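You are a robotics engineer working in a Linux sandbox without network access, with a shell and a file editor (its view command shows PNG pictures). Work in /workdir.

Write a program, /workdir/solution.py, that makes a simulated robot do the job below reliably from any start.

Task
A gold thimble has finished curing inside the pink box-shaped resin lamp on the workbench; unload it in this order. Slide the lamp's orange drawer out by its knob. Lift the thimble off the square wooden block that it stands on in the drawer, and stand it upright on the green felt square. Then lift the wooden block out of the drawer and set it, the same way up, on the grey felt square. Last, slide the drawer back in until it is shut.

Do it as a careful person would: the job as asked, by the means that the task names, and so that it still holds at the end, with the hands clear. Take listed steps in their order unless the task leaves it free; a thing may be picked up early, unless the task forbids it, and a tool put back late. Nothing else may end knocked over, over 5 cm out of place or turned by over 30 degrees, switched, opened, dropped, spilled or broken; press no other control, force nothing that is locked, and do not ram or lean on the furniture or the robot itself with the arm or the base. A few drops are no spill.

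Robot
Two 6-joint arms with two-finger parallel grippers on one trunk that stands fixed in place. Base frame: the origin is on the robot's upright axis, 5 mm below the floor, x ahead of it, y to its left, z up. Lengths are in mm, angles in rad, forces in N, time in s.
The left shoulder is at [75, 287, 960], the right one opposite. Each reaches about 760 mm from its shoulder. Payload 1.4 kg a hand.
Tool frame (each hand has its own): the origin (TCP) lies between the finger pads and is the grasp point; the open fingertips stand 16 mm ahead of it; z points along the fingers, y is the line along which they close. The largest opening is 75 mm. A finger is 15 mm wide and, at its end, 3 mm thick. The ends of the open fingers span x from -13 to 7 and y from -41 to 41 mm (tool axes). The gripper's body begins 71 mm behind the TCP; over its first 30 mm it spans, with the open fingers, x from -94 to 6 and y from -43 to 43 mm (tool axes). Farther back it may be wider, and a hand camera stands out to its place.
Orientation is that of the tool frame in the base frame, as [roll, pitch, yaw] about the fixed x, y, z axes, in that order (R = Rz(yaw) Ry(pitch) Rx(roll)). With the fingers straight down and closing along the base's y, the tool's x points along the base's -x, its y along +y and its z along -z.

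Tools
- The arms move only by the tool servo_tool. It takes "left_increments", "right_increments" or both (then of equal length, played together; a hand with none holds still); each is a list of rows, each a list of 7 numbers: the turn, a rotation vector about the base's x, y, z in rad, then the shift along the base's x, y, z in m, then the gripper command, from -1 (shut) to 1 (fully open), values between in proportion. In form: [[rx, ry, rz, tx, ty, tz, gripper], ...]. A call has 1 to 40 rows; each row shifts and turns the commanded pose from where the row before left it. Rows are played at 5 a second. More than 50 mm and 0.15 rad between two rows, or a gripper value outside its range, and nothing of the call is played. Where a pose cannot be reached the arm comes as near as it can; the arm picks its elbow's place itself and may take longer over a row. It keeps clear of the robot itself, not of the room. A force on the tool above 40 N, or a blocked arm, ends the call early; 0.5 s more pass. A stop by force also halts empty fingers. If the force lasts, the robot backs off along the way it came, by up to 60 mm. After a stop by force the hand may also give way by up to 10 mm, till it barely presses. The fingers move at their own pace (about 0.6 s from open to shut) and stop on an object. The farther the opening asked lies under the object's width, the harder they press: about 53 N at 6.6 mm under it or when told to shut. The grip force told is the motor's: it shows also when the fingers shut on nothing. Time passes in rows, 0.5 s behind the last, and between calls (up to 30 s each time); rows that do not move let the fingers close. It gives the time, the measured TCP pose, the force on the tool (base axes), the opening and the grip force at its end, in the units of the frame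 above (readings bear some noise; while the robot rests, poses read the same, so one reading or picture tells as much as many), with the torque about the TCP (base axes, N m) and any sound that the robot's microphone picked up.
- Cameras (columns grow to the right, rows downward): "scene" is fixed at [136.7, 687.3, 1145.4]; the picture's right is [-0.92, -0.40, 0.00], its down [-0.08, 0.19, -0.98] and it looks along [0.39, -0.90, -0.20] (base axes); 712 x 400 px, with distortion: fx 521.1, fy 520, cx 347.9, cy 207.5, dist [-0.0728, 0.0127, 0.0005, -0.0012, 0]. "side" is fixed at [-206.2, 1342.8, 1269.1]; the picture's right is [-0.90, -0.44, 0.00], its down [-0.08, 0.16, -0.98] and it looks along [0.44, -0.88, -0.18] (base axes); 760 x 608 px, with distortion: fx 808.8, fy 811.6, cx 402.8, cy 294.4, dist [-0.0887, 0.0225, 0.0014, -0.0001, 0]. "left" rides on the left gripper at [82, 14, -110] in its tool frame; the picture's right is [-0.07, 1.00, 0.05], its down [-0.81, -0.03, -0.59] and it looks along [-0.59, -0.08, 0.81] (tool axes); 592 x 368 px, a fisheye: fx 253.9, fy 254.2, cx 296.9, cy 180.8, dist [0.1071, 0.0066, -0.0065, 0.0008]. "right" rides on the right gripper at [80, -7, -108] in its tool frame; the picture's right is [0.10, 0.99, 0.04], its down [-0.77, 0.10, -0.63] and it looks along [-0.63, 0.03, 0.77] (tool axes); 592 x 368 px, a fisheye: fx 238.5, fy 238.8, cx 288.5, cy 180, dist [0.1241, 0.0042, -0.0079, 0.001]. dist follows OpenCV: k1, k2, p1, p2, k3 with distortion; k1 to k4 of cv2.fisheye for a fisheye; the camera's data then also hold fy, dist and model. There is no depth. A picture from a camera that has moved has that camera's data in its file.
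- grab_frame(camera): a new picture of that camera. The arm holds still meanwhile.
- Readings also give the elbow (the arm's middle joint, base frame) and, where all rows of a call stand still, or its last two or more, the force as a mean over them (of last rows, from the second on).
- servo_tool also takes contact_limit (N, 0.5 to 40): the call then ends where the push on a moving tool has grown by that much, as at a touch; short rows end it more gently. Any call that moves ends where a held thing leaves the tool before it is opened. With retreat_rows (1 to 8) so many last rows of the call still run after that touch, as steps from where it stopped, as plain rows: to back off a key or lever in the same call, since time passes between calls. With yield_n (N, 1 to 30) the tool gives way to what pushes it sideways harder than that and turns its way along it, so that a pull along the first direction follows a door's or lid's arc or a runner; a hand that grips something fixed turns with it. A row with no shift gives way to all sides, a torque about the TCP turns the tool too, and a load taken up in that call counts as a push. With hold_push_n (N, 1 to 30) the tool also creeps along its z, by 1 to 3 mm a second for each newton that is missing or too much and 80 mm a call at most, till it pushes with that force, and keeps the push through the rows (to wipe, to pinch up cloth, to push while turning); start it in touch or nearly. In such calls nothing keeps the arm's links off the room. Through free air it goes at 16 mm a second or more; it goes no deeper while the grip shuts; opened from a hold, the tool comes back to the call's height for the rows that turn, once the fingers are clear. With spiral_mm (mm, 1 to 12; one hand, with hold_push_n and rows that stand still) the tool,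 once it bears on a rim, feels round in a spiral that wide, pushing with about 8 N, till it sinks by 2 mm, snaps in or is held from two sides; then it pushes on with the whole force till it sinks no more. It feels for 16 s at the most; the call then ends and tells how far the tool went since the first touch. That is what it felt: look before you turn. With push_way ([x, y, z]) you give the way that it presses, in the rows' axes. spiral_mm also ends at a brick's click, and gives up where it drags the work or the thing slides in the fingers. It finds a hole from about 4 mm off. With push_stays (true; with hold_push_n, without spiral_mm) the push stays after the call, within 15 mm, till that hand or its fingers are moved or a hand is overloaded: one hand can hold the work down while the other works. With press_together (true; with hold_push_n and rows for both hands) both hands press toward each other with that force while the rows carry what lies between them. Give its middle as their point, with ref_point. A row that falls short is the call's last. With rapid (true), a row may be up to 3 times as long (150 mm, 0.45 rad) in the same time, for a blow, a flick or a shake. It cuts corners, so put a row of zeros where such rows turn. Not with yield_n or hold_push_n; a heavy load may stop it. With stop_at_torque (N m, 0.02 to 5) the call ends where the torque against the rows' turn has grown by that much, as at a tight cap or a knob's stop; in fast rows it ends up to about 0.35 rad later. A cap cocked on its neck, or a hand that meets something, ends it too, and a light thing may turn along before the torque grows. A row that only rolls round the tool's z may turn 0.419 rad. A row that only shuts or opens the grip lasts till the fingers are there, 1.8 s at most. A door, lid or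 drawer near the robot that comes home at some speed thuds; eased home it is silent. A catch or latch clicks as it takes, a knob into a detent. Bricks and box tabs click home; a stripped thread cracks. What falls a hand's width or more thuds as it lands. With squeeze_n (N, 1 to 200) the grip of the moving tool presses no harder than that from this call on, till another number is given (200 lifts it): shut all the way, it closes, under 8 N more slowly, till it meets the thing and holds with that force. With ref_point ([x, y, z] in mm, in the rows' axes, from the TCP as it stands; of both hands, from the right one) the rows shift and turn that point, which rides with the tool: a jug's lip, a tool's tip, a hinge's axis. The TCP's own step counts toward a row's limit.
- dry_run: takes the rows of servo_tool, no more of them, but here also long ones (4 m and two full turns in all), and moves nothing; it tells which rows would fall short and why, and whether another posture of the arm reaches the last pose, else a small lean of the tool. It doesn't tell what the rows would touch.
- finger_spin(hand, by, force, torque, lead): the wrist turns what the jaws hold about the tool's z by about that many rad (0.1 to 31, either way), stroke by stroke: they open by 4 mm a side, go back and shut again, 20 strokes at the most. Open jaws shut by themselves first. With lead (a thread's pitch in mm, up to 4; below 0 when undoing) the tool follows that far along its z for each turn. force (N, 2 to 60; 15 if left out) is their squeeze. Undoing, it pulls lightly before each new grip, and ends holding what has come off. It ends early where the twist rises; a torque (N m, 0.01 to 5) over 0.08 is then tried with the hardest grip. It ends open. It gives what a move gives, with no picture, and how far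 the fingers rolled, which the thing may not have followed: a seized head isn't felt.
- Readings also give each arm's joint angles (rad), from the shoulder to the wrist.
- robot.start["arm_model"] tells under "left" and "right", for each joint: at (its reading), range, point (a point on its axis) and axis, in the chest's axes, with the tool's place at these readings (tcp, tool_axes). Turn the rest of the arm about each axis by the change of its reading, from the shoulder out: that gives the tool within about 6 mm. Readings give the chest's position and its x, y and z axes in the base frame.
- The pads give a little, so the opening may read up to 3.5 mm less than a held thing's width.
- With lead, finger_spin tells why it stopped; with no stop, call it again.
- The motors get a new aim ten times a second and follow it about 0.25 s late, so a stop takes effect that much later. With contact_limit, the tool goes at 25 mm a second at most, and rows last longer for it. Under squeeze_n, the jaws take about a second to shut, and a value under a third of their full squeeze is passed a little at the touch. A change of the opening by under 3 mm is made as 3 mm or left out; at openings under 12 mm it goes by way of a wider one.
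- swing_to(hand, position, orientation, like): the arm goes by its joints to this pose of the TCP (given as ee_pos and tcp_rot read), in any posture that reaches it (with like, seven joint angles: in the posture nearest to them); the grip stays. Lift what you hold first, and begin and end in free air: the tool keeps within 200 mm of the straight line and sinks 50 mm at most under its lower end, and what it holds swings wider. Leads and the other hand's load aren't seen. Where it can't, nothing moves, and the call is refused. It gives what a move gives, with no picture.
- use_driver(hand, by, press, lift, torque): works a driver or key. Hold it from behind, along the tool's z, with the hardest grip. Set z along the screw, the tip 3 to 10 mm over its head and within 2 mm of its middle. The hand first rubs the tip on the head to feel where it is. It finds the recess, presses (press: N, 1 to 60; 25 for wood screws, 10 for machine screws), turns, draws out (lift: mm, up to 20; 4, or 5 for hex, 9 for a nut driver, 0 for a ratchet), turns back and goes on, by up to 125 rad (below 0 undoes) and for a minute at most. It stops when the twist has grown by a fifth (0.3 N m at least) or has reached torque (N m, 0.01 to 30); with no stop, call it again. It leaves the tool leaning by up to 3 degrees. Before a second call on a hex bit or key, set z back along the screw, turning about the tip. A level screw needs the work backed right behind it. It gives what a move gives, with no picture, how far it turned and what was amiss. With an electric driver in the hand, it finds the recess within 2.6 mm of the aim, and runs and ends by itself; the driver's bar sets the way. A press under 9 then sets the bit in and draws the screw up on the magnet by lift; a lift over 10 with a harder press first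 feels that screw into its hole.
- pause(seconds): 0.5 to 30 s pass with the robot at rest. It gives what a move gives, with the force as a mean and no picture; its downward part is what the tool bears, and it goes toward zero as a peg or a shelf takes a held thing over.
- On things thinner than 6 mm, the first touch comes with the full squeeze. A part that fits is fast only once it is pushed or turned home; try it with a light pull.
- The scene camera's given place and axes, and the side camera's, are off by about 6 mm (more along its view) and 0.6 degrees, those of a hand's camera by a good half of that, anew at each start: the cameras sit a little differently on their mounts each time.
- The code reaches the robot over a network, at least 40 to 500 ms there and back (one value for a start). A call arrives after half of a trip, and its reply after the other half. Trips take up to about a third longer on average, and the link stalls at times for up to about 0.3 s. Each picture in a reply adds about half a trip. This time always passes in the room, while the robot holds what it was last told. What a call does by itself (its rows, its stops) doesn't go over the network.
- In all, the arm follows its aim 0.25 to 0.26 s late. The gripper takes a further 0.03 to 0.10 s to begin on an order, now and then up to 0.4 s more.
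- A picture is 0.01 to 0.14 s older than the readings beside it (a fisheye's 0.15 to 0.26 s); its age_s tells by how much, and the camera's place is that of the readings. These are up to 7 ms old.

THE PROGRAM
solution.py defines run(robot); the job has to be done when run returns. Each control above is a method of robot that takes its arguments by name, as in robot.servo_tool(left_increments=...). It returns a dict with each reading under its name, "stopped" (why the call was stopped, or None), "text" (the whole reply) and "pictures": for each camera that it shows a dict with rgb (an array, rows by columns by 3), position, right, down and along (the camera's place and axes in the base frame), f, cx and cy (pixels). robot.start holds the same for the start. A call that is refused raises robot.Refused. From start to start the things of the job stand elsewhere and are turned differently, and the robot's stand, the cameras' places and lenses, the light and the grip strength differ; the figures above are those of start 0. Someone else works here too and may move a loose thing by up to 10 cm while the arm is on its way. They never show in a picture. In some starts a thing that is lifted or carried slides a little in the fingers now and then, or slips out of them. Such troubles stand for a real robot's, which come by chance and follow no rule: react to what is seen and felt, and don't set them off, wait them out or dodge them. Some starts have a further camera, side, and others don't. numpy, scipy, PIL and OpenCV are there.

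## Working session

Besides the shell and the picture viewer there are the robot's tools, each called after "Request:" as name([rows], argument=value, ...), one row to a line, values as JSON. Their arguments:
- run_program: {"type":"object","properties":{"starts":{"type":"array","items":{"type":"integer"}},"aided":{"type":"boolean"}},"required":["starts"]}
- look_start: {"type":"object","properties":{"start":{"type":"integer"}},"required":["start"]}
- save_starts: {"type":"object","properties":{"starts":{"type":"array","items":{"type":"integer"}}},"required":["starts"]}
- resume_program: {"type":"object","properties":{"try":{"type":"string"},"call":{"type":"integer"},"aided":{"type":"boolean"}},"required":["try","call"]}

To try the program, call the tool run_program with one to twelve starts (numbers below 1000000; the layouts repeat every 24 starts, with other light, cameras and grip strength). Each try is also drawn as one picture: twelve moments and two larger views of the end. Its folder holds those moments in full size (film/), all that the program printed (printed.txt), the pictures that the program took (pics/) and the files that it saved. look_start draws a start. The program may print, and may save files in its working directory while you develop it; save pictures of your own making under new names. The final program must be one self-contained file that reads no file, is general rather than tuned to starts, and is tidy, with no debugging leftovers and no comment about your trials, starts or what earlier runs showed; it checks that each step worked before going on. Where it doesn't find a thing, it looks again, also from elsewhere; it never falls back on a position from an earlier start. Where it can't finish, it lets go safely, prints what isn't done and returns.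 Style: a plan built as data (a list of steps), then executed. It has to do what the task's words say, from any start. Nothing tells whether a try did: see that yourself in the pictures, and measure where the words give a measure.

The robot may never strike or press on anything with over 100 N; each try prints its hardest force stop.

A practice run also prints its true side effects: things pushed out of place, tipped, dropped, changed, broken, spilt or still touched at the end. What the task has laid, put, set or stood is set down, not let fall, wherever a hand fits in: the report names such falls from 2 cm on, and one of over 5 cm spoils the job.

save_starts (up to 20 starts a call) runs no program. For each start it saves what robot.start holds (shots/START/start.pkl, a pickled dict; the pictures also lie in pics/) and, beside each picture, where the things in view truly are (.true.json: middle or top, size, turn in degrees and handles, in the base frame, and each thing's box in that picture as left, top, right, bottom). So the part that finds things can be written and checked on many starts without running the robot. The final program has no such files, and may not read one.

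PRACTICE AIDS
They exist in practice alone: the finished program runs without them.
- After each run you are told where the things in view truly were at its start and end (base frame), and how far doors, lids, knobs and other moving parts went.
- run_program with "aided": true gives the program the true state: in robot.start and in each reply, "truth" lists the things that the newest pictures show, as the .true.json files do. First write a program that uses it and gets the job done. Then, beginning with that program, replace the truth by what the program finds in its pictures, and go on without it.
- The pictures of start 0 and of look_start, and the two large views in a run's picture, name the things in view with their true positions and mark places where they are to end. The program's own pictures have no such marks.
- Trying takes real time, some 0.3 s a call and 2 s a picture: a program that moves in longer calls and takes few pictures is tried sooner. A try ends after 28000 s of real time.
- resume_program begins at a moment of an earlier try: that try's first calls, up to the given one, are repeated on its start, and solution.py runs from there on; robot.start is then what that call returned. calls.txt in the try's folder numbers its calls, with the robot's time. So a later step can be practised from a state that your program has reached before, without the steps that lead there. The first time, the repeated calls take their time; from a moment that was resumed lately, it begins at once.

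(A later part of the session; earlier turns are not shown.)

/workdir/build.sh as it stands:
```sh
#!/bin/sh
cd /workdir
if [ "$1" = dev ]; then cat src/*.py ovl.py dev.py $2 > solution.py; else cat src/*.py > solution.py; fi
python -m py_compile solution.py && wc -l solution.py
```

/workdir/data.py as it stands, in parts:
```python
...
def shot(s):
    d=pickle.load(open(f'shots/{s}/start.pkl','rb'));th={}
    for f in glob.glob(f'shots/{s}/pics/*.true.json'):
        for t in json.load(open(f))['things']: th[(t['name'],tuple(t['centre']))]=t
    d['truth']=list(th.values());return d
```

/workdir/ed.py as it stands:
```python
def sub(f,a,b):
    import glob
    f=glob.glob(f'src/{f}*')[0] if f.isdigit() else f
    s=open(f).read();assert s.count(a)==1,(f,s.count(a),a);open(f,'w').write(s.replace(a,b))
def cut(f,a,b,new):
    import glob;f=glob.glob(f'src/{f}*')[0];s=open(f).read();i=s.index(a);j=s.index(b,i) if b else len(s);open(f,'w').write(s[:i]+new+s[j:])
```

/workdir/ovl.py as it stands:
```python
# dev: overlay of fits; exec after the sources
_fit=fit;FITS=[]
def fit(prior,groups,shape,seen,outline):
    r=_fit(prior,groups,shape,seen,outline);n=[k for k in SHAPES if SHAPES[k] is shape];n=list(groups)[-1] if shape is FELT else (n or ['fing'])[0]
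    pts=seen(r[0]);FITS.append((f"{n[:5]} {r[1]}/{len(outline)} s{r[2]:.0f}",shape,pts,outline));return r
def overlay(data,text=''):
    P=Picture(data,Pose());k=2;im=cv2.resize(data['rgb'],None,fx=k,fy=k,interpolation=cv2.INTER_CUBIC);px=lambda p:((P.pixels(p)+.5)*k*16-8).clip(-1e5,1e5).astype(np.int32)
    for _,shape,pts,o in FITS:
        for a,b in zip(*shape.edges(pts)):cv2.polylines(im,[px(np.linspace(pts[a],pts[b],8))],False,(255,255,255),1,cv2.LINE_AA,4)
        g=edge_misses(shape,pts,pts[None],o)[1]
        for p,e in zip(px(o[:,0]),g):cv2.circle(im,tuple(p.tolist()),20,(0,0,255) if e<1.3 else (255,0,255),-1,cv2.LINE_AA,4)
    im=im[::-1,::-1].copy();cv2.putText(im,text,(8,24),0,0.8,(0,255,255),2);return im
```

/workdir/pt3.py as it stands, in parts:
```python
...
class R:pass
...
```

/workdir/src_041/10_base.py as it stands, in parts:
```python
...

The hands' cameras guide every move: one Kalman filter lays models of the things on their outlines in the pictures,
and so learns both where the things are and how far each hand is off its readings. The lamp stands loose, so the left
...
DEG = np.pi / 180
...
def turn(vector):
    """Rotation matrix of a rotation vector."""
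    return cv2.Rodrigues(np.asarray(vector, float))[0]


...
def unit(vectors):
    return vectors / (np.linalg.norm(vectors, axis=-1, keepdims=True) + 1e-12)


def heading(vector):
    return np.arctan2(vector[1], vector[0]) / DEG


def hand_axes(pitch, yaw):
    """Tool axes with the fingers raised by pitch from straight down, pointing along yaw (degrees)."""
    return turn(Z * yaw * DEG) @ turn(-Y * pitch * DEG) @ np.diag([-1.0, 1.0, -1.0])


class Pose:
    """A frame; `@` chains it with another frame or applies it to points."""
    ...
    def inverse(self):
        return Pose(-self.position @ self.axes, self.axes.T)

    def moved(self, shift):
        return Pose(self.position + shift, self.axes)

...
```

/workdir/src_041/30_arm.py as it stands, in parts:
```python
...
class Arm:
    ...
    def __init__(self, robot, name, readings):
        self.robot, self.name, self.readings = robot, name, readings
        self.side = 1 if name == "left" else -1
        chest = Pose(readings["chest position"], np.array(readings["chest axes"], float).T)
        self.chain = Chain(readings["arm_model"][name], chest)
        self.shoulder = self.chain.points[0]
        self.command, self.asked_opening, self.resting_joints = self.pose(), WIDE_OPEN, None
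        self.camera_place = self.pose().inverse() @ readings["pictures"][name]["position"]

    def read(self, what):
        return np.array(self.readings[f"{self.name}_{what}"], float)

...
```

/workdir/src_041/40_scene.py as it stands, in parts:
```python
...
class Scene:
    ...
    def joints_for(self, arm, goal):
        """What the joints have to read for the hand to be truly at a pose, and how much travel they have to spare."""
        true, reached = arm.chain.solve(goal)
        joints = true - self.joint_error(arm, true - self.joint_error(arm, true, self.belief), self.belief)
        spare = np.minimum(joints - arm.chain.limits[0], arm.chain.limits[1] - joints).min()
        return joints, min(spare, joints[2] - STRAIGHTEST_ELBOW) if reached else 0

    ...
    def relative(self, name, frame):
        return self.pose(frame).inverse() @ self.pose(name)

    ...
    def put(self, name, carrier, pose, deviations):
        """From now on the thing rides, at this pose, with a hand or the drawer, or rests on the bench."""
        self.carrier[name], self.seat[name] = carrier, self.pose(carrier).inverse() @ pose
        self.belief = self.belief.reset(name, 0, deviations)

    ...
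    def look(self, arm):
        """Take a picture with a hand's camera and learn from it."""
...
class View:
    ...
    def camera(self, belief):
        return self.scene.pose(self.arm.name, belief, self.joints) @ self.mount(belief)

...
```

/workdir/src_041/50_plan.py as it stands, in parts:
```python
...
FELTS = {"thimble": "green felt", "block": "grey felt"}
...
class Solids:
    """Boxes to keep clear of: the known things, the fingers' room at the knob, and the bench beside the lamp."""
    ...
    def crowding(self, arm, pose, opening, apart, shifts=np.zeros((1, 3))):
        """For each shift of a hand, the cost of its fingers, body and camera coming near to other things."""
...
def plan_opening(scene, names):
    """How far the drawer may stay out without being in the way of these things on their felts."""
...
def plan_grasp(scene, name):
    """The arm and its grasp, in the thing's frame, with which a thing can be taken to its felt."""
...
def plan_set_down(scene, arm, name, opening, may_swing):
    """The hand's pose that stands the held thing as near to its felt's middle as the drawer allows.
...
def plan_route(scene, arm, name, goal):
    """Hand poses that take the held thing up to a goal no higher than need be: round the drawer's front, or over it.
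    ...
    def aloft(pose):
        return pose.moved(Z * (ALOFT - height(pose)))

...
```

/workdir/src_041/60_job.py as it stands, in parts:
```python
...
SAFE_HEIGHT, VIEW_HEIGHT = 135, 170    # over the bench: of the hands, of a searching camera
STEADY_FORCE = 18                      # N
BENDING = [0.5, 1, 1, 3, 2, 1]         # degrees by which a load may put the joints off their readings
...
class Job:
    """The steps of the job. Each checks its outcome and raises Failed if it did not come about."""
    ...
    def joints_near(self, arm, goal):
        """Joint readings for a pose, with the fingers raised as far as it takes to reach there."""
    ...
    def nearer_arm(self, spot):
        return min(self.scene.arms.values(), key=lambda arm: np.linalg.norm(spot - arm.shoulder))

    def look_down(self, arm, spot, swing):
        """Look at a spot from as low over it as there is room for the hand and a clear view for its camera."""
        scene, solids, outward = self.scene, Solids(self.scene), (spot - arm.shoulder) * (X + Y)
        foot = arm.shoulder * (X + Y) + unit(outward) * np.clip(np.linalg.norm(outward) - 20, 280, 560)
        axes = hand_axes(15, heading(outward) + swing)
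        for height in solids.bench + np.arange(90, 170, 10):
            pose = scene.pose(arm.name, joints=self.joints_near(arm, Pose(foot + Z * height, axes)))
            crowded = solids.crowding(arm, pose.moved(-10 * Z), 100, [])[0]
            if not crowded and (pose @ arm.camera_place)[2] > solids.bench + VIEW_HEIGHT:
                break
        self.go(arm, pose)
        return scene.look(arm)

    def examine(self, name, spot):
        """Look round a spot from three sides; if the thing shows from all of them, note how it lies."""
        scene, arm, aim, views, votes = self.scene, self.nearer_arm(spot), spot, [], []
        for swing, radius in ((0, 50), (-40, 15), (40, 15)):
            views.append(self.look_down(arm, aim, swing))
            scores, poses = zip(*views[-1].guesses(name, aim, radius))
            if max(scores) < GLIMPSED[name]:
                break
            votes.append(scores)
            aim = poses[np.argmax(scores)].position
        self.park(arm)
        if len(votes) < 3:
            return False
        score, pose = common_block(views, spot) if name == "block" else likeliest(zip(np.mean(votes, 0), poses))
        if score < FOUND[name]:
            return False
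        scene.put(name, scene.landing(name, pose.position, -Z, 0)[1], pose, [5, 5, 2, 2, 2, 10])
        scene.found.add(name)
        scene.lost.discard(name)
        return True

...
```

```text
truly, parts that move: resin lamp tray slides from 0 (shut) to 105 (open) mm: 0 at the start, 0 to 101.2 on the way, 0 at the end; glue gun dock power switch turns from -10 (shut) to 10 (open) degrees: -10 at the start, -10 to -10 on the way, -10 at the end; label printer text key slides from 0 (shut) to 3 (open) mm: -0 at the start, -0 to -0 on the way, -0 at the end; resin lamp start key slides from 0 (shut) to 3 (open) mm: -0 at the start, -0 to -0 on the way, -0 at the end; label printer print key slides from 0 (shut) to 3 (open) mm: -0 at the start, -0 to -0 on the way, -0 at the end; glue gun trigger slides from 0 (shut) to 9 (open) mm: -0 at the start, -0 to -0 on the way, -0 at the end; embosser crank turns from 0 (shut) to 1080 (open) degrees: 0 at the start, 0 to 0 on the way, 0 at the end
Done: find the lamp and the felts
Done: slide the drawer out
Done: stand the thimble on the green felt
Done: set the block on the grey felt
Done: see that the block does not overhang its felt
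Done: slide the drawer shut
Done: see that the thimble still stands on its felt
Done: see that the block is still on its felt
Done: see that the block is the same way up

start 4809: the program ran to its end; ended at 221 s after 146 calls; force stops 0; side effects: none; picture: runs/041_start4809/film.png
truly, at the start (base frame, mm): resin lamp tray middle [715.0, -46.0, 887.0], slid to 0.0 (shut 0.0, open 105.0); thimble middle [721.0, -46.0, 916.0], turned -91.0 degrees; felt patch middle [538.0, -86.0, 870.0], turned 142.0 degrees; printing block middle [721.0, -46.0, 893.0], turned -91.0 degrees; felt patch middle [438.0, 94.0, 870.0], turned 89.0 degrees; resin pendant middle [427.0, -86.0, 871.0], turned -37.0 degrees; resin pendant middle [432.0, -13.0, 871.0], turned -128.0 degrees; felt flower middle [441.0, 192.0, 870.0], turned -87.0 degrees; tape cassette middle [515.0, -327.0, 876.0], turned -109.0 degrees; wooden tag middle [460.0, 293.0, 870.0], turned -100.0 degrees; label printer text key middle [677.0, -230.0, 919.0], slid to -0.0 (shut 0.0, open 3.0); chipboard tag middle [461.0, -486.0, 869.0], turned -75.0 degrees; label printer print key middle [675.0, -300.0, 919.0], slid to -0.0 (shut 0.0, open 3.0); resin lamp start key middle [710.0, -96.0, 959.0], slid to -0.0 (shut 0.0, open 3.0); glue gun dock power switch middle [655.0, 146.0, 892.0], turned to -10.0 degrees (shut -10.0, open 10.0)
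truly, at the end (base frame, mm): resin lamp tray middle [716.0, -46.0, 887.0], slid to 0.0 (shut 0.0, open 105.0); thimble middle [532.0, -87.0, 885.0], turned -77.0 degrees; felt patch middle [538.0, -86.0, 870.0], turned 142.0 degrees; printing block middle [436.0, 93.0, 885.0], turned -44.0 degrees; felt patch middle [438.0, 94.0, 870.0], turned 89.0 degrees; felt flower middle [441.0, 192.0, 870.0], turned -87.0 degrees; wooden tag middle [460.0, 293.0, 870.0], turned -100.0 degrees; tape cassette middle [515.0, -327.0, 876.0], turned -109.0 degrees; resin pendant middle [427.0, -86.0, 871.0], turned -37.0 degrees; resin pendant middle [432.0, -13.0, 871.0], turned -128.0 degrees; label printer text key middle [677.0, -230.0, 919.0], slid to -0.0 (shut 0.0, open 3.0); chipboard tag middle [461.0, -486.0, 869.0], turned -75.0 degrees; label printer print key middle [675.0, -300.0, 919.0], slid to -0.0 (shut 0.0, open 3.0); glue gun dock power switch middle [655.0, 146.0, 892.0], turned to -10.0 degrees (shut -10.0, open 10.0); glue gun trigger middle [706.0, 174.0, 967.0], slid to -0.0 (shut 0.0, open 9.0); rubber stamp middle [640.0, -437.0, 903.0], turned -110.0 degrees
truly, parts that move: resin lamp tray slides from 0 (shut) to 105 (open) mm: 0 at the start, 0 to 103.8 on the way, 0 at the end; label printer text key slides from 0 (shut) to 3 (open) mm: -0 at the start, -0 to -0 on the way, -0 at the end; label printer print key slides from 0 (shut) to 3 (open) mm: -0 at the start, -0 to -0 on the way, -0 at the end; resin lamp start key slides from 0 (shut) to 3 (open) mm: -0 at the start, -0 to -0 on the way, -0 at the end; glue gun dock power switch turns from -10 (shut) to 10 (open) degrees: -10 at the start, -10 to -10 on the way, -10 at the end; glue gun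 trigger slides from 0 (shut) to 9 (open) mm: -0 at the start, -0 to -0 on the way, -0 at the end; embosser crank turns from 0 (shut) to 1080 (open) degrees: 0 at the start, 0 to 0 on the way, 0 at the end
Done: find the lamp and the felts
Done: slide the drawer out
Done: stand the thimble on the green felt
Done: set the block on the grey felt
Done: see that the block does not overhang its felt
Done: slide the drawer shut
Done: see that the thimble still stands on its felt
Done: see that the block is still on its felt
Done: see that the block is the same way up

start 4816: the program ran to its end; ended at 244 s after 145 calls; force stops 0; side effects: none; picture: runs/041_start4816/film.png
truly, at the start (base frame, mm): resin lamp tray middle [706.0, 6.0, 885.0], slid to 0.0 (shut 0.0, open 105.0); thimble middle [711.0, 6.0, 915.0], turned -86.0 degrees; felt patch middle [546.0, -41.0, 869.0], turned 81.0 degrees; printing block middle [711.0, 6.0, 891.0], turned -86.0 degrees; felt patch middle [497.0, 235.0, 869.0], turned -18.0 degrees; felt flower middle [404.0, 201.0, 868.0], turned -80.0 degrees; resin pendant middle [439.0, -56.0, 869.0], turned -101.0 degrees; wooden tag middle [399.0, 309.0, 868.0], turned -60.0 degrees; resin pendant middle [429.0, 15.0, 869.0], turned -69.0 degrees; chipboard tag middle [455.0, -423.0, 867.0], turned -80.0 degrees; glue gun dock power switch middle [627.0, 190.0, 890.0], turned to -10.0 degrees (shut -10.0, open 10.0); tape cassette middle [524.0, -382.0, 874.0], turned -141.0 degrees; glue gun trigger middle [675.0, 224.0, 965.0], slid to -0.0 (shut 0.0, open 9.0); label printer text key middle [685.0, -181.0, 917.0], slid to -0.0 (shut 0.0, open 3.0); glue gun dock middle [670.0, 224.0, 886.0], turned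 -86.0 degrees; glue gun middle [700.0, 226.0, 955.0], turned -86.0 degrees
truly, at the end (base frame, mm): resin lamp tray middle [706.0, 6.0, 885.0], slid to 0.0 (shut 0.0, open 105.0); thimble middle [537.0, -51.0, 883.0], turned -84.0 degrees; felt patch middle [546.0, -41.0, 869.0], turned 81.0 degrees; printing block middle [500.0, 235.0, 884.0], turned -98.0 degrees; felt patch middle [497.0, 235.0, 869.0], turned -18.0 degrees; felt flower middle [404.0, 201.0, 868.0], turned -80.0 degrees; wooden tag middle [399.0, 309.0, 868.0], turned -60.0 degrees; resin pendant middle [439.0, -56.0, 869.0], turned -101.0 degrees; chipboard tag middle [455.0, -423.0, 867.0], turned -80.0 degrees; tape cassette middle [524.0, -382.0, 874.0], turned -141.0 degrees; resin pendant middle [429.0, 15.0, 869.0], turned -69.0 degrees; glue gun dock power switch middle [627.0, 190.0, 890.0], turned to -10.0 degrees (shut -10.0, open 10.0); glue gun trigger middle [675.0, 224.0, 965.0], slid to -0.0 (shut 0.0, open 9.0); glue gun middle [700.0, 226.0, 955.0], turned -86.0 degrees; glue gun dock middle [670.0, 224.0, 886.0], turned -86.0 degrees; label printer print key middle [690.0, -251.0, 917.0], slid to -0.0 (shut 0.0, open 3.0)
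truly, parts that move: resin lamp tray slides from 0 (shut) to 105 (open) mm: 0 at the start, 0 to 102.8 on the way, 0 at the end; glue gun dock power switch turns from -10 (shut) to 10 (open) degrees: -10 at the start, -10 to -10 on the way, -10 at the end; glue gun trigger slides from 0 (shut) to 9 (open) mm: -0 at the start, -0 to -0 on the way, -0 at the end; label printer text key slides from 0 (shut) to 3 (open) mm: -0 at the start, -0 to -0 on the way, -0 at the end; label printer print key slides from 0 (shut) to 3 (open) mm: -0 at the start, -0 to -0 on the way, -0 at the end; resin lamp start key slides from 0 (shut) to 3 (open) mm: -0 at the start, -0 to -0 on the way, -0 at the end; embosser crank turns from 0 (shut) to 1080 (open) degrees: 0 at the start, 0 to 0 on the way, 0 at the end; embosser roller turns from 0 (shut) to 360 (open) degrees: 0 at the start, 0 to 0 on the way, 0 at the end
Done: find the lamp and the felts
Done: slide the drawer out
Done: stand the thimble on the green felt
Done: set the block on the grey felt
Done: see that the block does not overhang its felt
Done: slide the drawer shut
Done: see that the thimble still stands on its felt
Done: see that the block is still on its felt
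Done: see that the block is the same way up

start 4812: the program ran to its end; ended at 951 s after 567 calls; force stops 0; side effects: none; picture: runs/041_start4812/film.png
truly, at the start (base frame, mm): resin lamp tray middle [752.0, -35.0, 879.0], slid to 0.0 (shut 0.0, open 105.0); thimble middle [757.0, -35.0, 907.0], turned -88.0 degrees; felt patch middle [559.0, -244.0, 862.0], turned -104.0 degrees; printing block middle [757.0, -35.0, 885.0], turned -88.0 degrees; felt patch middle [589.0, 60.0, 862.0], turned 138.0 degrees; resin pendant middle [475.0, -96.0, 863.0], turned -66.0 degrees; resin pendant middle [471.0, -15.0, 863.0], turned -66.0 degrees; felt flower middle [476.0, 177.0, 862.0], turned -93.0 degrees; tape cassette middle [559.0, -384.0, 868.0], turned -52.0 degrees; wooden tag middle [494.0, 312.0, 862.0], turned -71.0 degrees; chipboard tag middle [489.0, -459.0, 861.0], turned -96.0 degrees; label printer text key middle [723.0, -221.0, 911.0], slid to -0.0 (shut 0.0, open 3.0)
truly, at the end (base frame, mm): resin lamp tray middle [751.0, -35.0, 879.0], slid to 0.0 (shut 0.0, open 105.0); thimble middle [558.0, -246.0, 875.0], turned -99.0 degrees; felt patch middle [559.0, -244.0, 862.0], turned -104.0 degrees; printing block middle [582.0, 62.0, 877.0], turned -86.0 degrees; felt patch middle [589.0, 60.0, 862.0], turned 138.0 degrees; felt flower middle [476.0, 177.0, 862.0], turned -93.0 degrees; wooden tag middle [494.0, 312.0, 862.0], turned -71.0 degrees; resin pendant middle [475.0, -96.0, 863.0], turned -66.0 degrees; tape cassette middle [559.0, -384.0, 868.0], turned -52.0 degrees; resin pendant middle [471.0, -15.0, 863.0], turned -66.0 degrees; chipboard tag middle [489.0, -459.0, 861.0], turned -96.0 degrees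; leather patch middle [459.0, 536.0, 862.0], turned -88.0 degrees; glue gun dock power switch middle [681.0, 152.0, 884.0], turned to -10.0 degrees (shut -10.0, open 10.0); rubber stamp middle [602.0, -470.0, 895.0], turned -144.0 degrees; label printer text key middle [723.0, -221.0, 911.0], slid to -0.0 (shut 0.0, open 3.0); glue gun trigger middle [730.0, 184.0, 959.0], slid to -0.0 (shut 0.0, open 9.0)
truly, parts that move: resin lamp tray slides from 0 (shut) to 105 (open) mm: 0 at the start, 0 to 105 on the way, 0 at the end; label printer text key slides from 0 (shut) to 3 (open) mm: -0 at the start, -0 to -0 on the way, -0 at the end; glue gun dock power switch turns from -10 (shut) to 10 (open) degrees: -10 at the start, -10 to -10 on the way, -10 at the end; glue gun trigger slides from 0 (shut) to 9 (open) mm: -0 at the start, -0 to -0 on the way, -0 at the end; embosser crank turns from 0 (shut) to 1080 (open) degrees: 0 at the start, 0 to 0 on the way, 0 at the end; resin lamp start key slides from 0 (shut) to 3 (open) mm: -0 at the start, -0 to -0 on the way, -0 at the end; label printer print key slides from 0 (shut) to 3 (open) mm: -0 at the start, -0 to -0 on the way, -0 at the end; label printer lid turns from 0 (shut) to 100 (open) degrees: -0 at the start, -0 to -0 on the way, -0 at the end
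Done: find the lamp and the felts
Done: slide the drawer out
Done: stand the thimble on the green felt
Done: set the block on the grey felt
Done: see that the block does not overhang its felt
Done: slide the drawer shut
Done: see that the thimble still stands on its felt
Trouble with 'see that the block is still on its felt': the block is not to be found
Trouble with 'see that the block is still on its felt': the block is not to be found
Trouble with 'see that the block is still on its felt': the block is not to be found
Trouble with 'see that the block is still on its felt': the block is not to be found
Trouble with 'see that the block is still on its felt': the block is not to be found
Trouble with 'see that the block is still on its felt': the block is not to be found
Not done: see that the block is still on its felt; see that the block is the same way up

start 4821: the program ran to its end; ended at 434 s after 277 calls; force stops 0; side effects: print block tipped; picture: runs/041_start4821/film.png
truly, at the start (base frame, mm): resin lamp tray middle [721.0, -43.0, 887.0], slid to 0.0 (shut 0.0, open 105.0); felt patch middle [424.0, -167.0, 871.0], turned -103.0 degrees; printing block middle [726.0, -43.0, 893.0], turned -95.0 degrees; felt patch middle [549.0, 0.0, 871.0], turned -142.0 degrees; resin pendant middle [453.0, -68.0, 871.0], turned -96.0 degrees; resin pendant middle [445.0, 1.0, 871.0], turned -75.0 degrees; felt flower middle [478.0, 205.0, 870.0], turned -93.0 degrees; wooden tag middle [504.0, 259.0, 870.0], turned -61.0 degrees; chipboard tag middle [411.0, -416.0, 869.0], turned -98.0 degrees; tape cassette middle [503.0, -367.0, 876.0], turned -39.0 degrees; label printer text key middle [672.0, -224.0, 919.0], slid to -0.0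 (shut 0.0, open 3.0); label printer print key middle [666.0, -294.0, 919.0], slid to -0.0 (shut 0.0, open 3.0); resin lamp start key middle [712.0, -92.0, 959.0], slid to -0.0 (shut 0.0, open 3.0); glue gun dock power switch middle [671.0, 152.0, 892.0], turned to -10.0 degrees (shut -10.0, open 10.0); rubber stamp middle [607.0, -417.0, 903.0], turned -105.0 degrees
truly, at the end (base frame, mm): resin lamp tray middle [720.0, -43.0, 887.0], slid to 0.0 (shut 0.0, open 105.0); thimble middle [427.0, -169.0, 885.0], turned -99.0 degrees; felt patch middle [424.0, -167.0, 871.0], turned -103.0 degrees; printing block middle [544.0, -1.0, 885.0], turned 147.0 degrees; felt patch middle [549.0, 0.0, 871.0], turned -142.0 degrees; felt flower middle [478.0, 205.0, 870.0], turned -93.0 degrees; wooden tag middle [504.0, 259.0, 870.0], turned -61.0 degrees; chipboard tag middle [411.0, -416.0, 869.0], turned -98.0 degrees; tape cassette middle [503.0, -367.0, 876.0], turned -39.0 degrees; resin pendant middle [453.0, -68.0, 871.0], turned -96.0 degrees; resin pendant middle [412.0, 0.0, 871.0], turned -76.0 degrees; label printer print key middle [666.0, -294.0, 919.0], slid to -0.0 (shut 0.0, open 3.0); glue gun dock power switch middle [671.0, 152.0, 892.0], turned to -10.0 degrees (shut -10.0, open 10.0); label printer text key middle [672.0, -224.0, 919.0], slid to -0.0 (shut 0.0, open 3.0); rubber stamp middle [607.0, -417.0, 903.0], turned -105.0 degrees; glue gun trigger middle [724.0, 178.0, 967.0], slid to -0.0 (shut 0.0, open 9.0)
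truly, parts that move: resin lamp tray slides from 0 (shut) to 105 (open) mm: 0 at the start, 0 to 103 on the way, 0 at the end; label printer text key slides from 0 (shut) to 3 (open) mm: -0 at the start, -0 to -0 on the way, -0 at the end; label printer print key slides from 0 (shut) to 3 (open) mm: -0 at the start, -0 to -0 on the way, -0 at the end; resin lamp start key slides from 0 (shut) to 3 (open) mm: -0 at the start, -0 to -0 on the way, -0 at the end; glue gun dock power switch turns from -10 (shut) to 10 (open) degrees: -10 at the start, -10 to -10 on the way, -10 at the end; glue gun trigger slides from 0 (shut) to 9 (open) mm: -0 at the start, -0 to -0 on the way, -0 at the end; embosser crank turns from 0 (shut) to 1080 (open) degrees: 0 at the start, 0 to 0 on the way, 0 at the end
Done: find the lamp and the felts
Done: slide the drawer out
Done: stand the thimble on the green felt
Trouble with 'set the block on the grey felt': stopped in row 10 (right hand): the held thing left the tool; the commanded pose is now the measured one
Done: set the block on the grey felt
Trouble with 'see that the block does not overhang its felt': the lamp goes along with the drawer
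Done: see that the block does not overhang its felt
Done: slide the drawer shut
Done: see that the thimble still stands on its felt
Done: see that the block is still on its felt
Trouble with 'see that the block is the same way up': the block's stained face is not seen on top
Trouble with 'see that the block is the same way up': the block's stained face is not seen on top
Trouble with 'see that the block is the same way up': the block's stained face is not seen on top
Trouble with 'see that the block is the same way up': the block's stained face is not seen on top
Trouble with 'see that the block is the same way up': the block's stained face is not seen on top
Trouble with 'see that the block is the same way up': the block's stained face is not seen on top
Not done: see that the block is the same way up

start 4800: the program ran to its end; ended at 182 s after 142 calls; force stops 0; side effects: none; picture: runs/041_start4800/film.png
truly, at the start (base frame, mm): resin lamp tray middle [729.0, 17.0, 884.0], slid to 0.0 (shut 0.0, open 105.0); thimble middle [735.0, 17.0, 913.0], turned -92.0 degrees; felt patch middle [470.0, -148.0, 868.0], turned 136.0 degrees; printing block middle [735.0, 17.0, 890.0], turned -92.0 degrees; felt patch middle [552.0, 174.0, 868.0], turned -103.0 degrees; felt flower middle [465.0, 241.0, 868.0], turned -93.0 degrees; resin pendant middle [443.0, 44.0, 869.0], turned -127.0 degrees; resin pendant middle [445.0, -23.0, 869.0], turned -45.0 degrees; wooden tag middle [472.0, 395.0, 868.0], turned -134.0 degrees; tape cassette middle [523.0, -343.0, 873.0], turned -36.0 degrees; chipboard tag middle [443.0, -412.0, 867.0], turned -92.0 degrees; glue gun dock power switch middle [670.0, 209.0, 890.0], turned to -10.0 degrees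 (shut -10.0, open 10.0); glue gun trigger middle [722.0, 237.0, 965.0], slid to -0.0 (shut 0.0, open 9.0)
truly, at the end (base frame, mm): resin lamp tray middle [729.0, 17.0, 884.0], slid to 0.0 (shut 0.0, open 105.0); thimble middle [470.0, -148.0, 882.0], turned -101.0 degrees; felt patch middle [470.0, -148.0, 868.0], turned 136.0 degrees; printing block middle [557.0, 175.0, 883.0], turned -104.0 degrees; felt patch middle [552.0, 174.0, 868.0], turned -103.0 degrees; felt flower middle [465.0, 241.0, 868.0], turned -93.0 degrees; wooden tag middle [472.0, 395.0, 868.0], turned -134.0 degrees; tape cassette middle [523.0, -343.0, 873.0], turned -36.0 degrees; chipboard tag middle [443.0, -412.0, 867.0], turned -92.0 degrees; resin pendant middle [443.0, 44.0, 869.0], turned -127.0 degrees; resin pendant middle [445.0, -23.0, 869.0], turned -45.0 degrees; rubber stamp middle [591.0, -376.0, 900.0], turned -115.0 degrees; glue gun dock power switch middle [670.0, 209.0, 890.0], turned to -10.0 degrees (shut -10.0, open 10.0); label printer print key middle [687.0, -237.0, 917.0], slid to -0.0 (shut 0.0, open 3.0); label printer text key middle [689.0, -167.0, 917.0], slid to -0.0 (shut 0.0, open 3.0); glue gun trigger middle [722.0, 237.0, 965.0], slid to -0.0 (shut 0.0, open 9.0)
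truly, parts that move: resin lamp tray slides from 0 (shut) to 105 (open) mm: 0 at the start, 0 to 104.2 on the way, 0 at the end; glue gun dock power switch turns from -10 (shut) to 10 (open) degrees: -10 at the start, -10 to -10 on the way, -10 at the end; glue gun trigger slides from 0 (shut) to 9 (open) mm: -0 at the start, -0 to -0 on the way, -0 at the end; label printer print key slides from 0 (shut) to 3 (open) mm: -0 at the start, -0 to -0 on the way, -0 at the end; label printer text key slides from 0 (shut) to 3 (open) mm: -0 at the start, -0 to -0 on the way, -0 at the end; resin lamp start key slides from 0 (shut) to 3 (open) mm: -0 at the start, -0 to -0 on the way, -0 at the end; embosser crank turns from 0 (shut) to 1080 (open) degrees: 0 at the start, 0 to 0 on the way, 0 at the end
Done: find the lamp and the felts
Done: slide the drawer out
Done: stand the thimble on the green felt
Done: set the block on the grey felt
Done: see that the block does not overhang its felt
Done: slide the drawer shut
Done: see that the thimble still stands on its felt
Done: see that the block is still on its felt
Done: see that the block is the same way up
```

```bash
cd /workdir
ls runs/041_start4812/pics | wc -l; ls runs/041_start4812/pics | grep png | sed -n '55,85p' | tr '\n' ' '; echo; ls runs/041_start4821/pics | grep png | wc -l; head -c 600 runs/041_start4821/calls.txt; grep -n -i "left the tool" runs/041_start4821/calls.txt | cut -c1-200
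```

```text
474
140_right.png 141_left.png 143_right.png 144_left.png 146_right.png 147_left.png 150_right.png 151_left.png 158_left.png 160_left.png 162_right.png 166_left.png 169_left.png 172_left.png 175_left.png 178_left.png 181_left.png 183_left.png 186_right.png 190_left.png 192_left.png 194_left.png 198_left.png 201_left.png 204_left.png 207_right.png 210_left.png 213_left.png 215_left.png 218_left.png 222_left.png 
117
1 2.5 s servo_tool
2 2.8 s grab_frame
3 5.7 s servo_tool
4 5.9 s grab_frame
5 10.3 s servo_tool
6 10.6 s grab_frame
7 12.6 s servo_tool
8 12.9 s grab_frame
9 14.3 s servo_tool
10 14.5 s grab_frame
11 16.2 s servo_tool
12 17.5 s servo_tool
13 20.1 s servo_tool
14 20.4 s grab_frame
15 24.6 s servo_tool
16 24.9 s grab_frame
17 26.5 s servo_tool
18 26.8 s grab_frame
19 28.6 s servo_tool
20 28.9 s grab_frame
21 30.4 s servo_tool
22 32.8 s servo_tool
23 34.5 s servo_tool
24 34.8 s grab_frame
25 35.3 s grab_frame
26 37.7 s servo_tool
27 38.0 s grab_frame
28 38.5 s grab_frame
29 40.7 s servo_tool
30 4
```

View /workdir/runs/041_start4821/film.png

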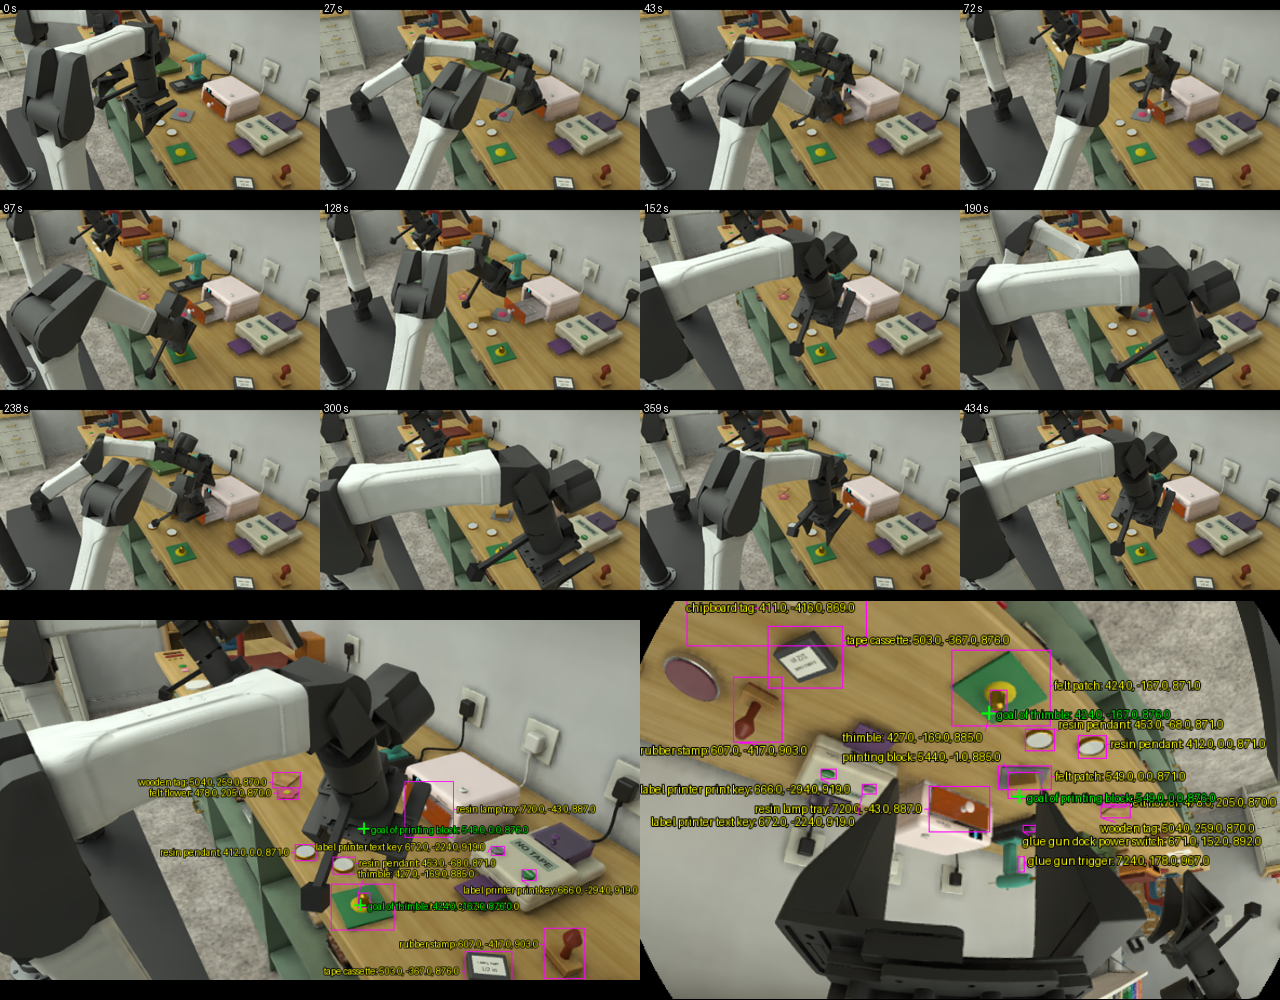

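```bash
cd /workdir && ls runs/041_start4812/pics | grep png | sed -n '63,80p' | tr '\n' ' '; python - <<'EOF'
from PIL import Image
fs=['166_left','169_left','172_left','175_left','178_left','181_left']
M=Image.new('RGB',(444*3,276*2))
for i,f in enumerate(fs):M.paste(Image.open(f'runs/041_start4812/pics/{f}.png').convert('RGB').rotate(180).resize((444,276),Image.LANCZOS),(444*(i%3),276*(i//3)))
M.save('m.png')
EOF
sed -n '160,200p' runs/041_start4812/calls.txt | awk '{printf "%s:%s:%s ",$1,$2,substr($4,1,1)}'
```

```text
158_left.png 160_left.png 162_right.png 166_left.png 169_left.png 172_left.png 175_left.png 178_left.png 181_left.png 183_left.png 186_right.png 190_left.png 192_left.png 194_left.png 198_left.png 201_left.png 204_left.png 207_right.png 160:212.0:s 161:214.8:s 162:214.9:g 163:218.3:s 164:218.4:g 165:223.1:s 166:223.1:g 167:225.9:s 168:228.9:s 169:229.0:g 170:231.5:s 171:234.5:s 172:234.6:g 173:237.9:s 174:238.0:g 175:240.9:s 176:242.7:s 177:242.7:g 178:245.3:s 179:248.4:s 180:248.5:g 181:251.6:s 182:251.6:g 183:256.0:s 184:256.1:g 185:258.9:s 186:262.2:s 187:262.3:g 188:265.1:s 189:268.2:s 190:268.2:g 191:271.3:s 192:271.3:g 193:275.9:s 194:275.9:g 195:278.9:s 196:282.2:s 197:282.3:g 198:285.1:s 199:287.9:s 200:287.9:g 
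```

View /workdir/m.png

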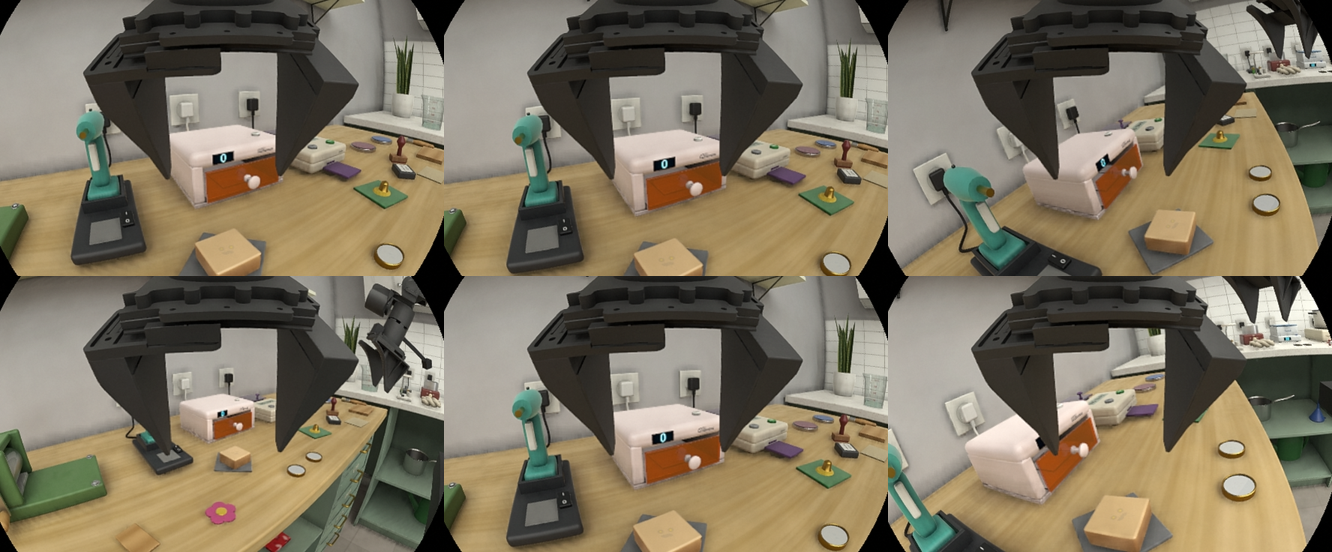

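```bash
cd /workdir && python - <<'EOF'
from ed import sub, cut
sub('30','''        self.camera_place = self.pose().inverse() @ readings["pictures"][name]["position"]
''','''        self.camera_place = self.pose().inverse() @ readings["pictures"][name]["position"]
        self.camera_aim = self.pose().axes.T @ readings["pictures"][name]["along"]
''')
cut('60','    def look_down','    def examine','''    def look_down(self, arm, spot, swing):
        """Look at a spot from as near as there is room for the hand and a steep, full view for its camera."""
        scene, solids, outward = self.scene, Solids(self.scene), (spot - arm.shoulder) * (X + Y)
        foot = arm.shoulder * (X + Y) + unit(outward) * np.clip(np.linalg.norm(outward), 300, 580) + Z * solids.bench
        frame = Pose(foot, turn(Z * (heading(outward) + swing) * DEG))
        for back, up in product(range(20, 121, 20), range(90, 161, 10)):
            pose = scene.pose(arm.name, joints=self.joints_near(arm, frame @ Pose((-back, 0, up), hand_axes(15, 0))))
            eye = pose @ arm.camera_place
            in_view = unit(spot - eye) @ pose.axes @ arm.camera_aim > np.cos(VIEW_ANGLE * DEG)
            if in_view and eye[2] > foot[2] + VIEW_HEIGHT and not solids.crowding(arm, pose.moved(-10 * Z), 100, [])[0]:
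                break
        self.go(arm, pose)
        return scene.look(arm)

''')
sub('60','''STEADY_FORCE = 18 ''','''VIEW_ANGLE = 26                        # degrees off a camera's axis within which a thing shows whole
STEADY_FORCE = 18 ''')
EOF
cat > pt7.py <<'EOF'
exec(open('pt3.py').read().split('def one')[0])
exec(open(sys.argv[1]+'/60_job.py').read())
for s in range(24):
    st=shot(s);r=R();r.start=st;J=Job(r);S=J.scene;arms=S.arms;T=st['truth']
    tr=[t for t in T if t['name']=='resin lamp tray'][0];h=tr['handles'][0];B=S.belief
    B.mean[B.slots['lamp']]=h[0],h[1],heading(-np.array(tr['axis']));B.mean[B.slots['bench']]=h[2]-35
    for n,f in zip(('green felt','grey felt'),sorted([t for t in T if t['name']=='felt patch'],key=lambda t:t['centre'][1])):B.mean[B.slots[n]]=*f['centre'][:2],f['yaw']
    B.mean[B.slots['slide']]=plan_opening(S,FELTS)+1;o=[]
    def go(a,p):
        e=p@a.camera_place;aim=a.pose().axes.T@st['pictures'][a.name]['along'];o.append('%2.0f/%3.0f/%2.0f'%(np.arccos(unit(spot-e)@p.axes@aim)/DEG,np.linalg.norm(spot-e),-np.arcsin(unit(spot-e)[2])/DEG))
    J.go=go;S.look=lambda a:0
    spot=S.pose('block').position
    for sw in(0,-40,40):J.look_down(J.nearer_arm(spot),spot,sw)
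    for n,w in(('thimble',30),('block',63)):
        a,g=plan_grasp(S,n);q=S.joints_for(a,S.pose(n)@g)[0];a.joints=lambda q=q:q;S.put(n,a.name,S.pose(n),1)
        q=J.joints_near(a,S.pose(a.name).moved(Z*34));a.joints=lambda q=q:q
        G=plan_set_down(S,a,n,w,True);rt=plan_route(S,a,n,G.moved(Z*38));hh=max((p@g.inverse()).position[2] for p in rt)-S.belief['bench'][0]
        o.append('| %s %d %2.0f%s'%(a.name[0],len(rt),hh,' HIGH %s'%S.relative(FELTS[n],'lamp').position[:2].round() if hh>70 else ''));S.put(n,'bench',G@g.inverse(),1)
    S.belief.mean[B.slots['slide']]=0;o.append('|')
    for n in FELTS:spot=S.pose(n).position;J.look_down(J.nearer_arm(spot),spot,0)
    print('%2d'%s,*o)
EOF
python pt7.py src_041 > /tmp/a.txt & python pt7.py src > /tmp/b.txt; wait; paste <(awk -F'|' '{print substr($1,1,12) $4}' /tmp/a.txt) /tmp/b.txt
```

```text
 0 19/262/38 17/209/53 16/219/54	 0 19/262/38 17/252/40 19/258/39 | r 3 82 HIGH [-184. -173.] | l 3 82 HIGH [-112.  152.] | 17/209/53 16/219/54
 1 31/221/47 20/212/53 21/212/55	 1 24/232/44 23/232/45 24/231/45 | r 3 82 HIGH [-163. -225.] | l 3 82 HIGH [-161.  142.] | 20/212/53 21/212/55
 2 21/214/49 15/211/53 22/220/51	 2 21/214/49 21/214/49 20/215/50 | r 3 82 HIGH [-201. -172.] | r 2 82 HIGH [-89. 103.] | 15/211/53 22/220/51
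 3 28/240/41 19/215/51 13/211/53	 3 21/254/39 22/251/40 25/235/42 | r 3 82 HIGH [-222. -131.] | r 3 82 HIGH [-127.  111.] | 19/215/51 13/211/53
 4 26/219/47 13/210/52 23/224/50	 4 16/226/45 24/215/48 23/216/48 | r 3 82 HIGH [-156. -199.] | r 2 82 HIGH [-99. 100.] | 13/210/52 23/224/50
 5 22/239/43 18/212/51 15/205/54	 5 22/239/43 20/231/44 22/237/44 | r 3 83 HIGH [-201. -241.] | l 3 82 HIGH [-180.  117.] | 18/212/51 15/205/54
 6 19/245/41 13/209/54 15/227/54	 6 19/245/41 17/238/43 19/243/42 | r 3 82 HIGH [-218. -247.] | l 3 82 HIGH [-104.  195.] | 13/209/54 15/227/54
 7 17/254/40 18/212/52 11/213/52	 7 17/254/40 16/245/41 17/251/41 | r 3 82 HIGH [-205. -204.] | l 3 82 HIGH [-145.  141.] | 18/212/52 11/213/52
 8 25/259/40 13/213/52 19/216/54	 8 25/259/40 24/250/40 24/250/40 | r 3 82 HIGH [-190. -143.] | l 2 82 HIGH [-108.  247.] | 13/213/52 19/216/54
 9 24/244/41 17/209/52 17/206/53	 9 24/244/41 22/237/42 21/237/43 | r 2 82 HIGH [-106.  -44.] | r 3 82 HIGH [-210.  134.] | 17/209/52 17/206/53
10 26/254/41 18/213/52 17/212/52	10 26/254/41 22/240/41 24/245/40 | l 3 82 HIGH [-181. -156.] | l 3 82 HIGH [-113.  220.] | 18/213/52 17/212/52
11 20/273/36 15/212/50 16/212/55	11 20/273/36 20/263/38 18/264/38 | r 3 83 HIGH [-128. -226.] | l 3 83 HIGH [-129.  178.] | 15/212/50 16/212/55
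12 13/272/37 11/208/53 30/219/49	12 13/272/37 16/266/37 14/260/38 | r 3 82 HIGH [-129. -202.] | r 2 82 HIGH [-90. 101.] | 11/208/53 22/231/47
13 26/219/49 16/210/52 15/215/54	13 26/219/49 22/214/48 19/230/46 | r 3 82 HIGH [-201. -246.] | l 3 82 HIGH [-109.  206.] | 16/210/52 15/215/54
14 16/281/35 10/215/51 17/215/53	14 16/281/35 14/272/36 15/271/37 | r 3 82 HIGH [-202. -140.] | l 3 83 HIGH [-122.  234.] | 10/215/51 17/215/53
15 27/252/41 18/211/52 18/210/53	15 18/259/38 20/255/39 25/244/42 | r 3 82 HIGH [-192. -144.] | r 3 82 HIGH [-200.  121.] | 18/211/52 18/210/53
16 23/261/37 25/220/51 20/211/53	16 23/261/37 24/257/39 21/251/39 | r 2 82 HIGH [-93. -35.] | l 2 82 HIGH [-122.  244.] | 25/220/51 20/211/53
17 25/223/47 13/209/52 18/212/52	17 25/223/47 24/223/47 22/218/47 | r 2 82 HIGH [-117.  -21.] | r 3 82 HIGH [-138.  131.] | 13/209/52 18/212/52
18 28/244/40 14/210/52 21/207/53	18 20/257/39 26/237/42 22/253/39 | r 3 82 HIGH [-150. -137.] | l 3 82 HIGH [-118.  201.] | 14/210/52 21/207/53
19 19/276/35 27/224/47 14/219/53	19 19/276/35 18/266/38 18/267/36 | l 2 83 HIGH [-90.  -8.] | l 3 83 HIGH [-117.  207.] | 19/237/45 14/219/53
20 32/219/49 19/208/53 16/211/53	20 24/229/45 23/229/46 22/224/45 | r 3 82 HIGH [-206. -183.] | r 3 82 HIGH [-192.  126.] | 19/208/53 16/211/53
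21 25/256/38 20/208/53 29/221/50	21 25/256/38 20/264/37 24/247/40 | r 3 82 HIGH [-216. -148.] | r 2 82 HIGH [-105.   29.] | 20/208/53 18/225/48
22 24/253/40 19/215/53 18/212/52	22 24/253/40 23/244/41 24/251/41 | r 3 83 HIGH [-129. -198.] | l 3 82 HIGH [-163.  115.] | 19/215/53 18/212/52
23 23/238/42 18/213/53 15/207/53	23 23/238/42 21/231/44 23/236/43 | r 3 82 HIGH [-158. -230.] | l 3 82 HIGH [-144.  110.] | 18/213/53 15/207/53
```

```bash
cd /workdir && python pt7.py src_040 | awk -F'|' '{printf "%s:%s/%s  ",substr($1,1,2),substr($2,4,4),substr($3,4,4)}'; echo; tail -12 rt2.py | cut -c1-260
```

```text
 0:3 82/3 82   1:3 82/3 82   2:3 82/2 82   3:3 82/2 47   4:3 82/2 82   5:3 83/2 47   6:3 82/3 82   7:3 82/3 82   8:3 82/2 82   9:2 82/2 47  10:3 82/3 82  11:3 83/3 83  12:3 82/2 82  13:3 82/3 82  14:3 82/3 83  15:3 82/2 47  16:2 82/2 82  17:2 82/3 82  18:3 82/3 82  19:2 83/3 83  20:3 82/3 82  21:3 82/2 82  22:3 83/2 47  23:3 82/3 82  
def room(S,p,w,n):
    f=DENSE+Y*w/2;return Solids(S).room(p@np.vstack([f,f*(1,-1,1)]),np.zeros((1,3)),[n,'bench','block'])[0]
def one(s):
    S=scene(s);o='%2d'%s;t=time.time()
    for n in('thimble','block'):
        a,g=plan_grasp(S,n);h=S.pose(n)@g;r0=room(S,h,GRIPS[n]['opening'],n);q=a.chain.solve(h)[0];a.joints=lambda q=q:q;S.put(n,a.name,S.pose(n),1)
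        q=a.chain.solve(h.moved(Z*34))[0];a.joints=lambda q=q:q;w=50 if n=='block' else 16;a.readings[a.name+'_grip_width']=w
        p=plan_set_down(S,a,n,w+14,*[True][:plan_set_down.__code__.co_argcount-4]);r=plan_route(S,a,n,p.moved(Z*34));e=p@g.inverse()
        o+=' %s p%.0f r%.0f y%.0f r%.0f off%.0f %s |'%(a.name[0],np.arccos(-h.axes[2,2])/DEG,r0,heading(p.axes[:,2]),min(room(S,p,w+14,n),20),np.linalg.norm((e.position-S.pose(FELTS[n]).position)[:2]),'hi' if max((x@g.inverse()).position[2] for x in r)-S.belie
    return o+' %.0fs'%(time.time()-t)
with Pool(2) as P:
    for r in P.map(one,range(24)):print(r)
```

```bash
cd /workdir && python - <<'EOF'
from ed import sub
sub('pt7.py',"        G=plan_set_down","        a.readings[a.name+'_grip_width']=w-14\n        G=plan_set_down")
EOF
python pt7.py src_040 > /tmp/a.txt & python pt7.py src > /tmp/b.txt; wait; for f in a b; do awk -F'|' '{printf "%s:%s/%s  ",substr($1,1,2),substr($2,4,4),substr($3,2,6)}' /tmp/$f.txt; echo; echo; done
```

```text
 0:3 82/l 3 47   1:3 82/l 2 47   2:3 82/r 2 47   3:3 82/r 2 47   4:3 82/r 2 82   5:3 83/l 2 47   6:3 82/l 3 47   7:3 82/l 2 47   8:3 82/l 3 47   9:2 82/r 2 47  10:3 82/l 3 47  11:3 83/l 3 47  12:3 82/r 2 47  13:3 82/l 3 47  14:3 82/l 3 47  15:3 82/r 2 47  16:2 82/l 3 47  17:2 82/r 2 47  18:3 82/l 3 47  19:2 83/l 3 47  20:3 82/r 2 47  21:3 82/r 2 82  22:3 83/l 2 47  23:3 82/l 2 47  

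 0:3 82/l 3 47   1:3 82/l 2 47   2:3 82/r 2 47   3:3 82/r 2 47   4:3 82/r 2 47   5:3 83/l 2 47   6:3 82/l 3 47   7:3 82/l 2 47   8:3 82/l 3 47   9:2 82/r 2 47  10:3 82/l 3 47  11:3 83/l 3 47  12:3 82/r 2 47  13:3 82/l 3 47  14:3 82/l 3 47  15:3 82/r 2 47  16:2 82/l 3 47  17:2 82/r 2 47  18:3 82/l 3 47  19:2 83/l 3 47  20:3 82/r 2 47  21:3 82/r 2 82  22:3 83/l 2 47  23:3 82/l 2 47  
```

```bash
cd /workdir && python - <<'EOF'
from ed import sub,cut
cut('50','        outward = lamp.axes[:, 1] * np.sign','    routes += [[aloft(start), aloft(start.toward','''        outward, backward = lamp.axes[:, 1] * np.sign((lamp.inverse() @ goal.position)[1]), -lamp.axes[:, 0]
        routes += [[start.moved(outward * aside + backward * back) for back in backs] + [goal.moved(off)]
                   for off, backs, aside in product((outward * 8, (outward + backward) * 10),
                                                    ((8,), (8, 70), (8, 130)), (118, 130, 110))]
''')
EOF
python pt7.py src > /tmp/b.txt;  awk -F'|' '{printf "%s:%s  ",substr($1,1,2),substr($3,2,6)}' /tmp/b.txt
```

```text
 0:l 2 47   1:l 2 47   2:r 2 47   3:r 2 47   4:r 2 47   5:l 2 47   6:l 3 47   7:l 2 47   8:l 3 47   9:r 2 47  10:l 3 47  11:l 3 47  12:r 2 47  13:l 3 47  14:l 3 47  15:r 2 47  16:l 3 47  17:r 2 47  18:l 3 47  19:l 3 47  20:r 2 47  21:r 3 47  22:l 2 47  23:l 2 47  
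```

```bash
cd /workdir && python - <<'EOF'
from ed import sub,cut
sub('50','''                   for off, backs, aside in product((outward * 8, (outward + backward) * 10),
                                                    ((8,), (8, 70), (8, 130)), (118, 130, 110))]
''','''                   for off, aside, backs in product((outward * 8, (outward + backward) * 10),
                                                    (118, 130, 110), ((8,), (8, 70), (8, 130)))]
''')
sub('60','self.rested_at = scene.relative(arm.name, "lamp").position','self.rested_at = scene.relative(arm.name, "lamp").position[:2]')
sub('60','scene.relative(self.left.name, "lamp").position - self.rested_at','scene.relative(self.left.name, "lamp").position[:2] - self.rested_at')
EOF
./build.sh dev; awk 'length>120' src/*.py
```

```text
1542 solution.py
```

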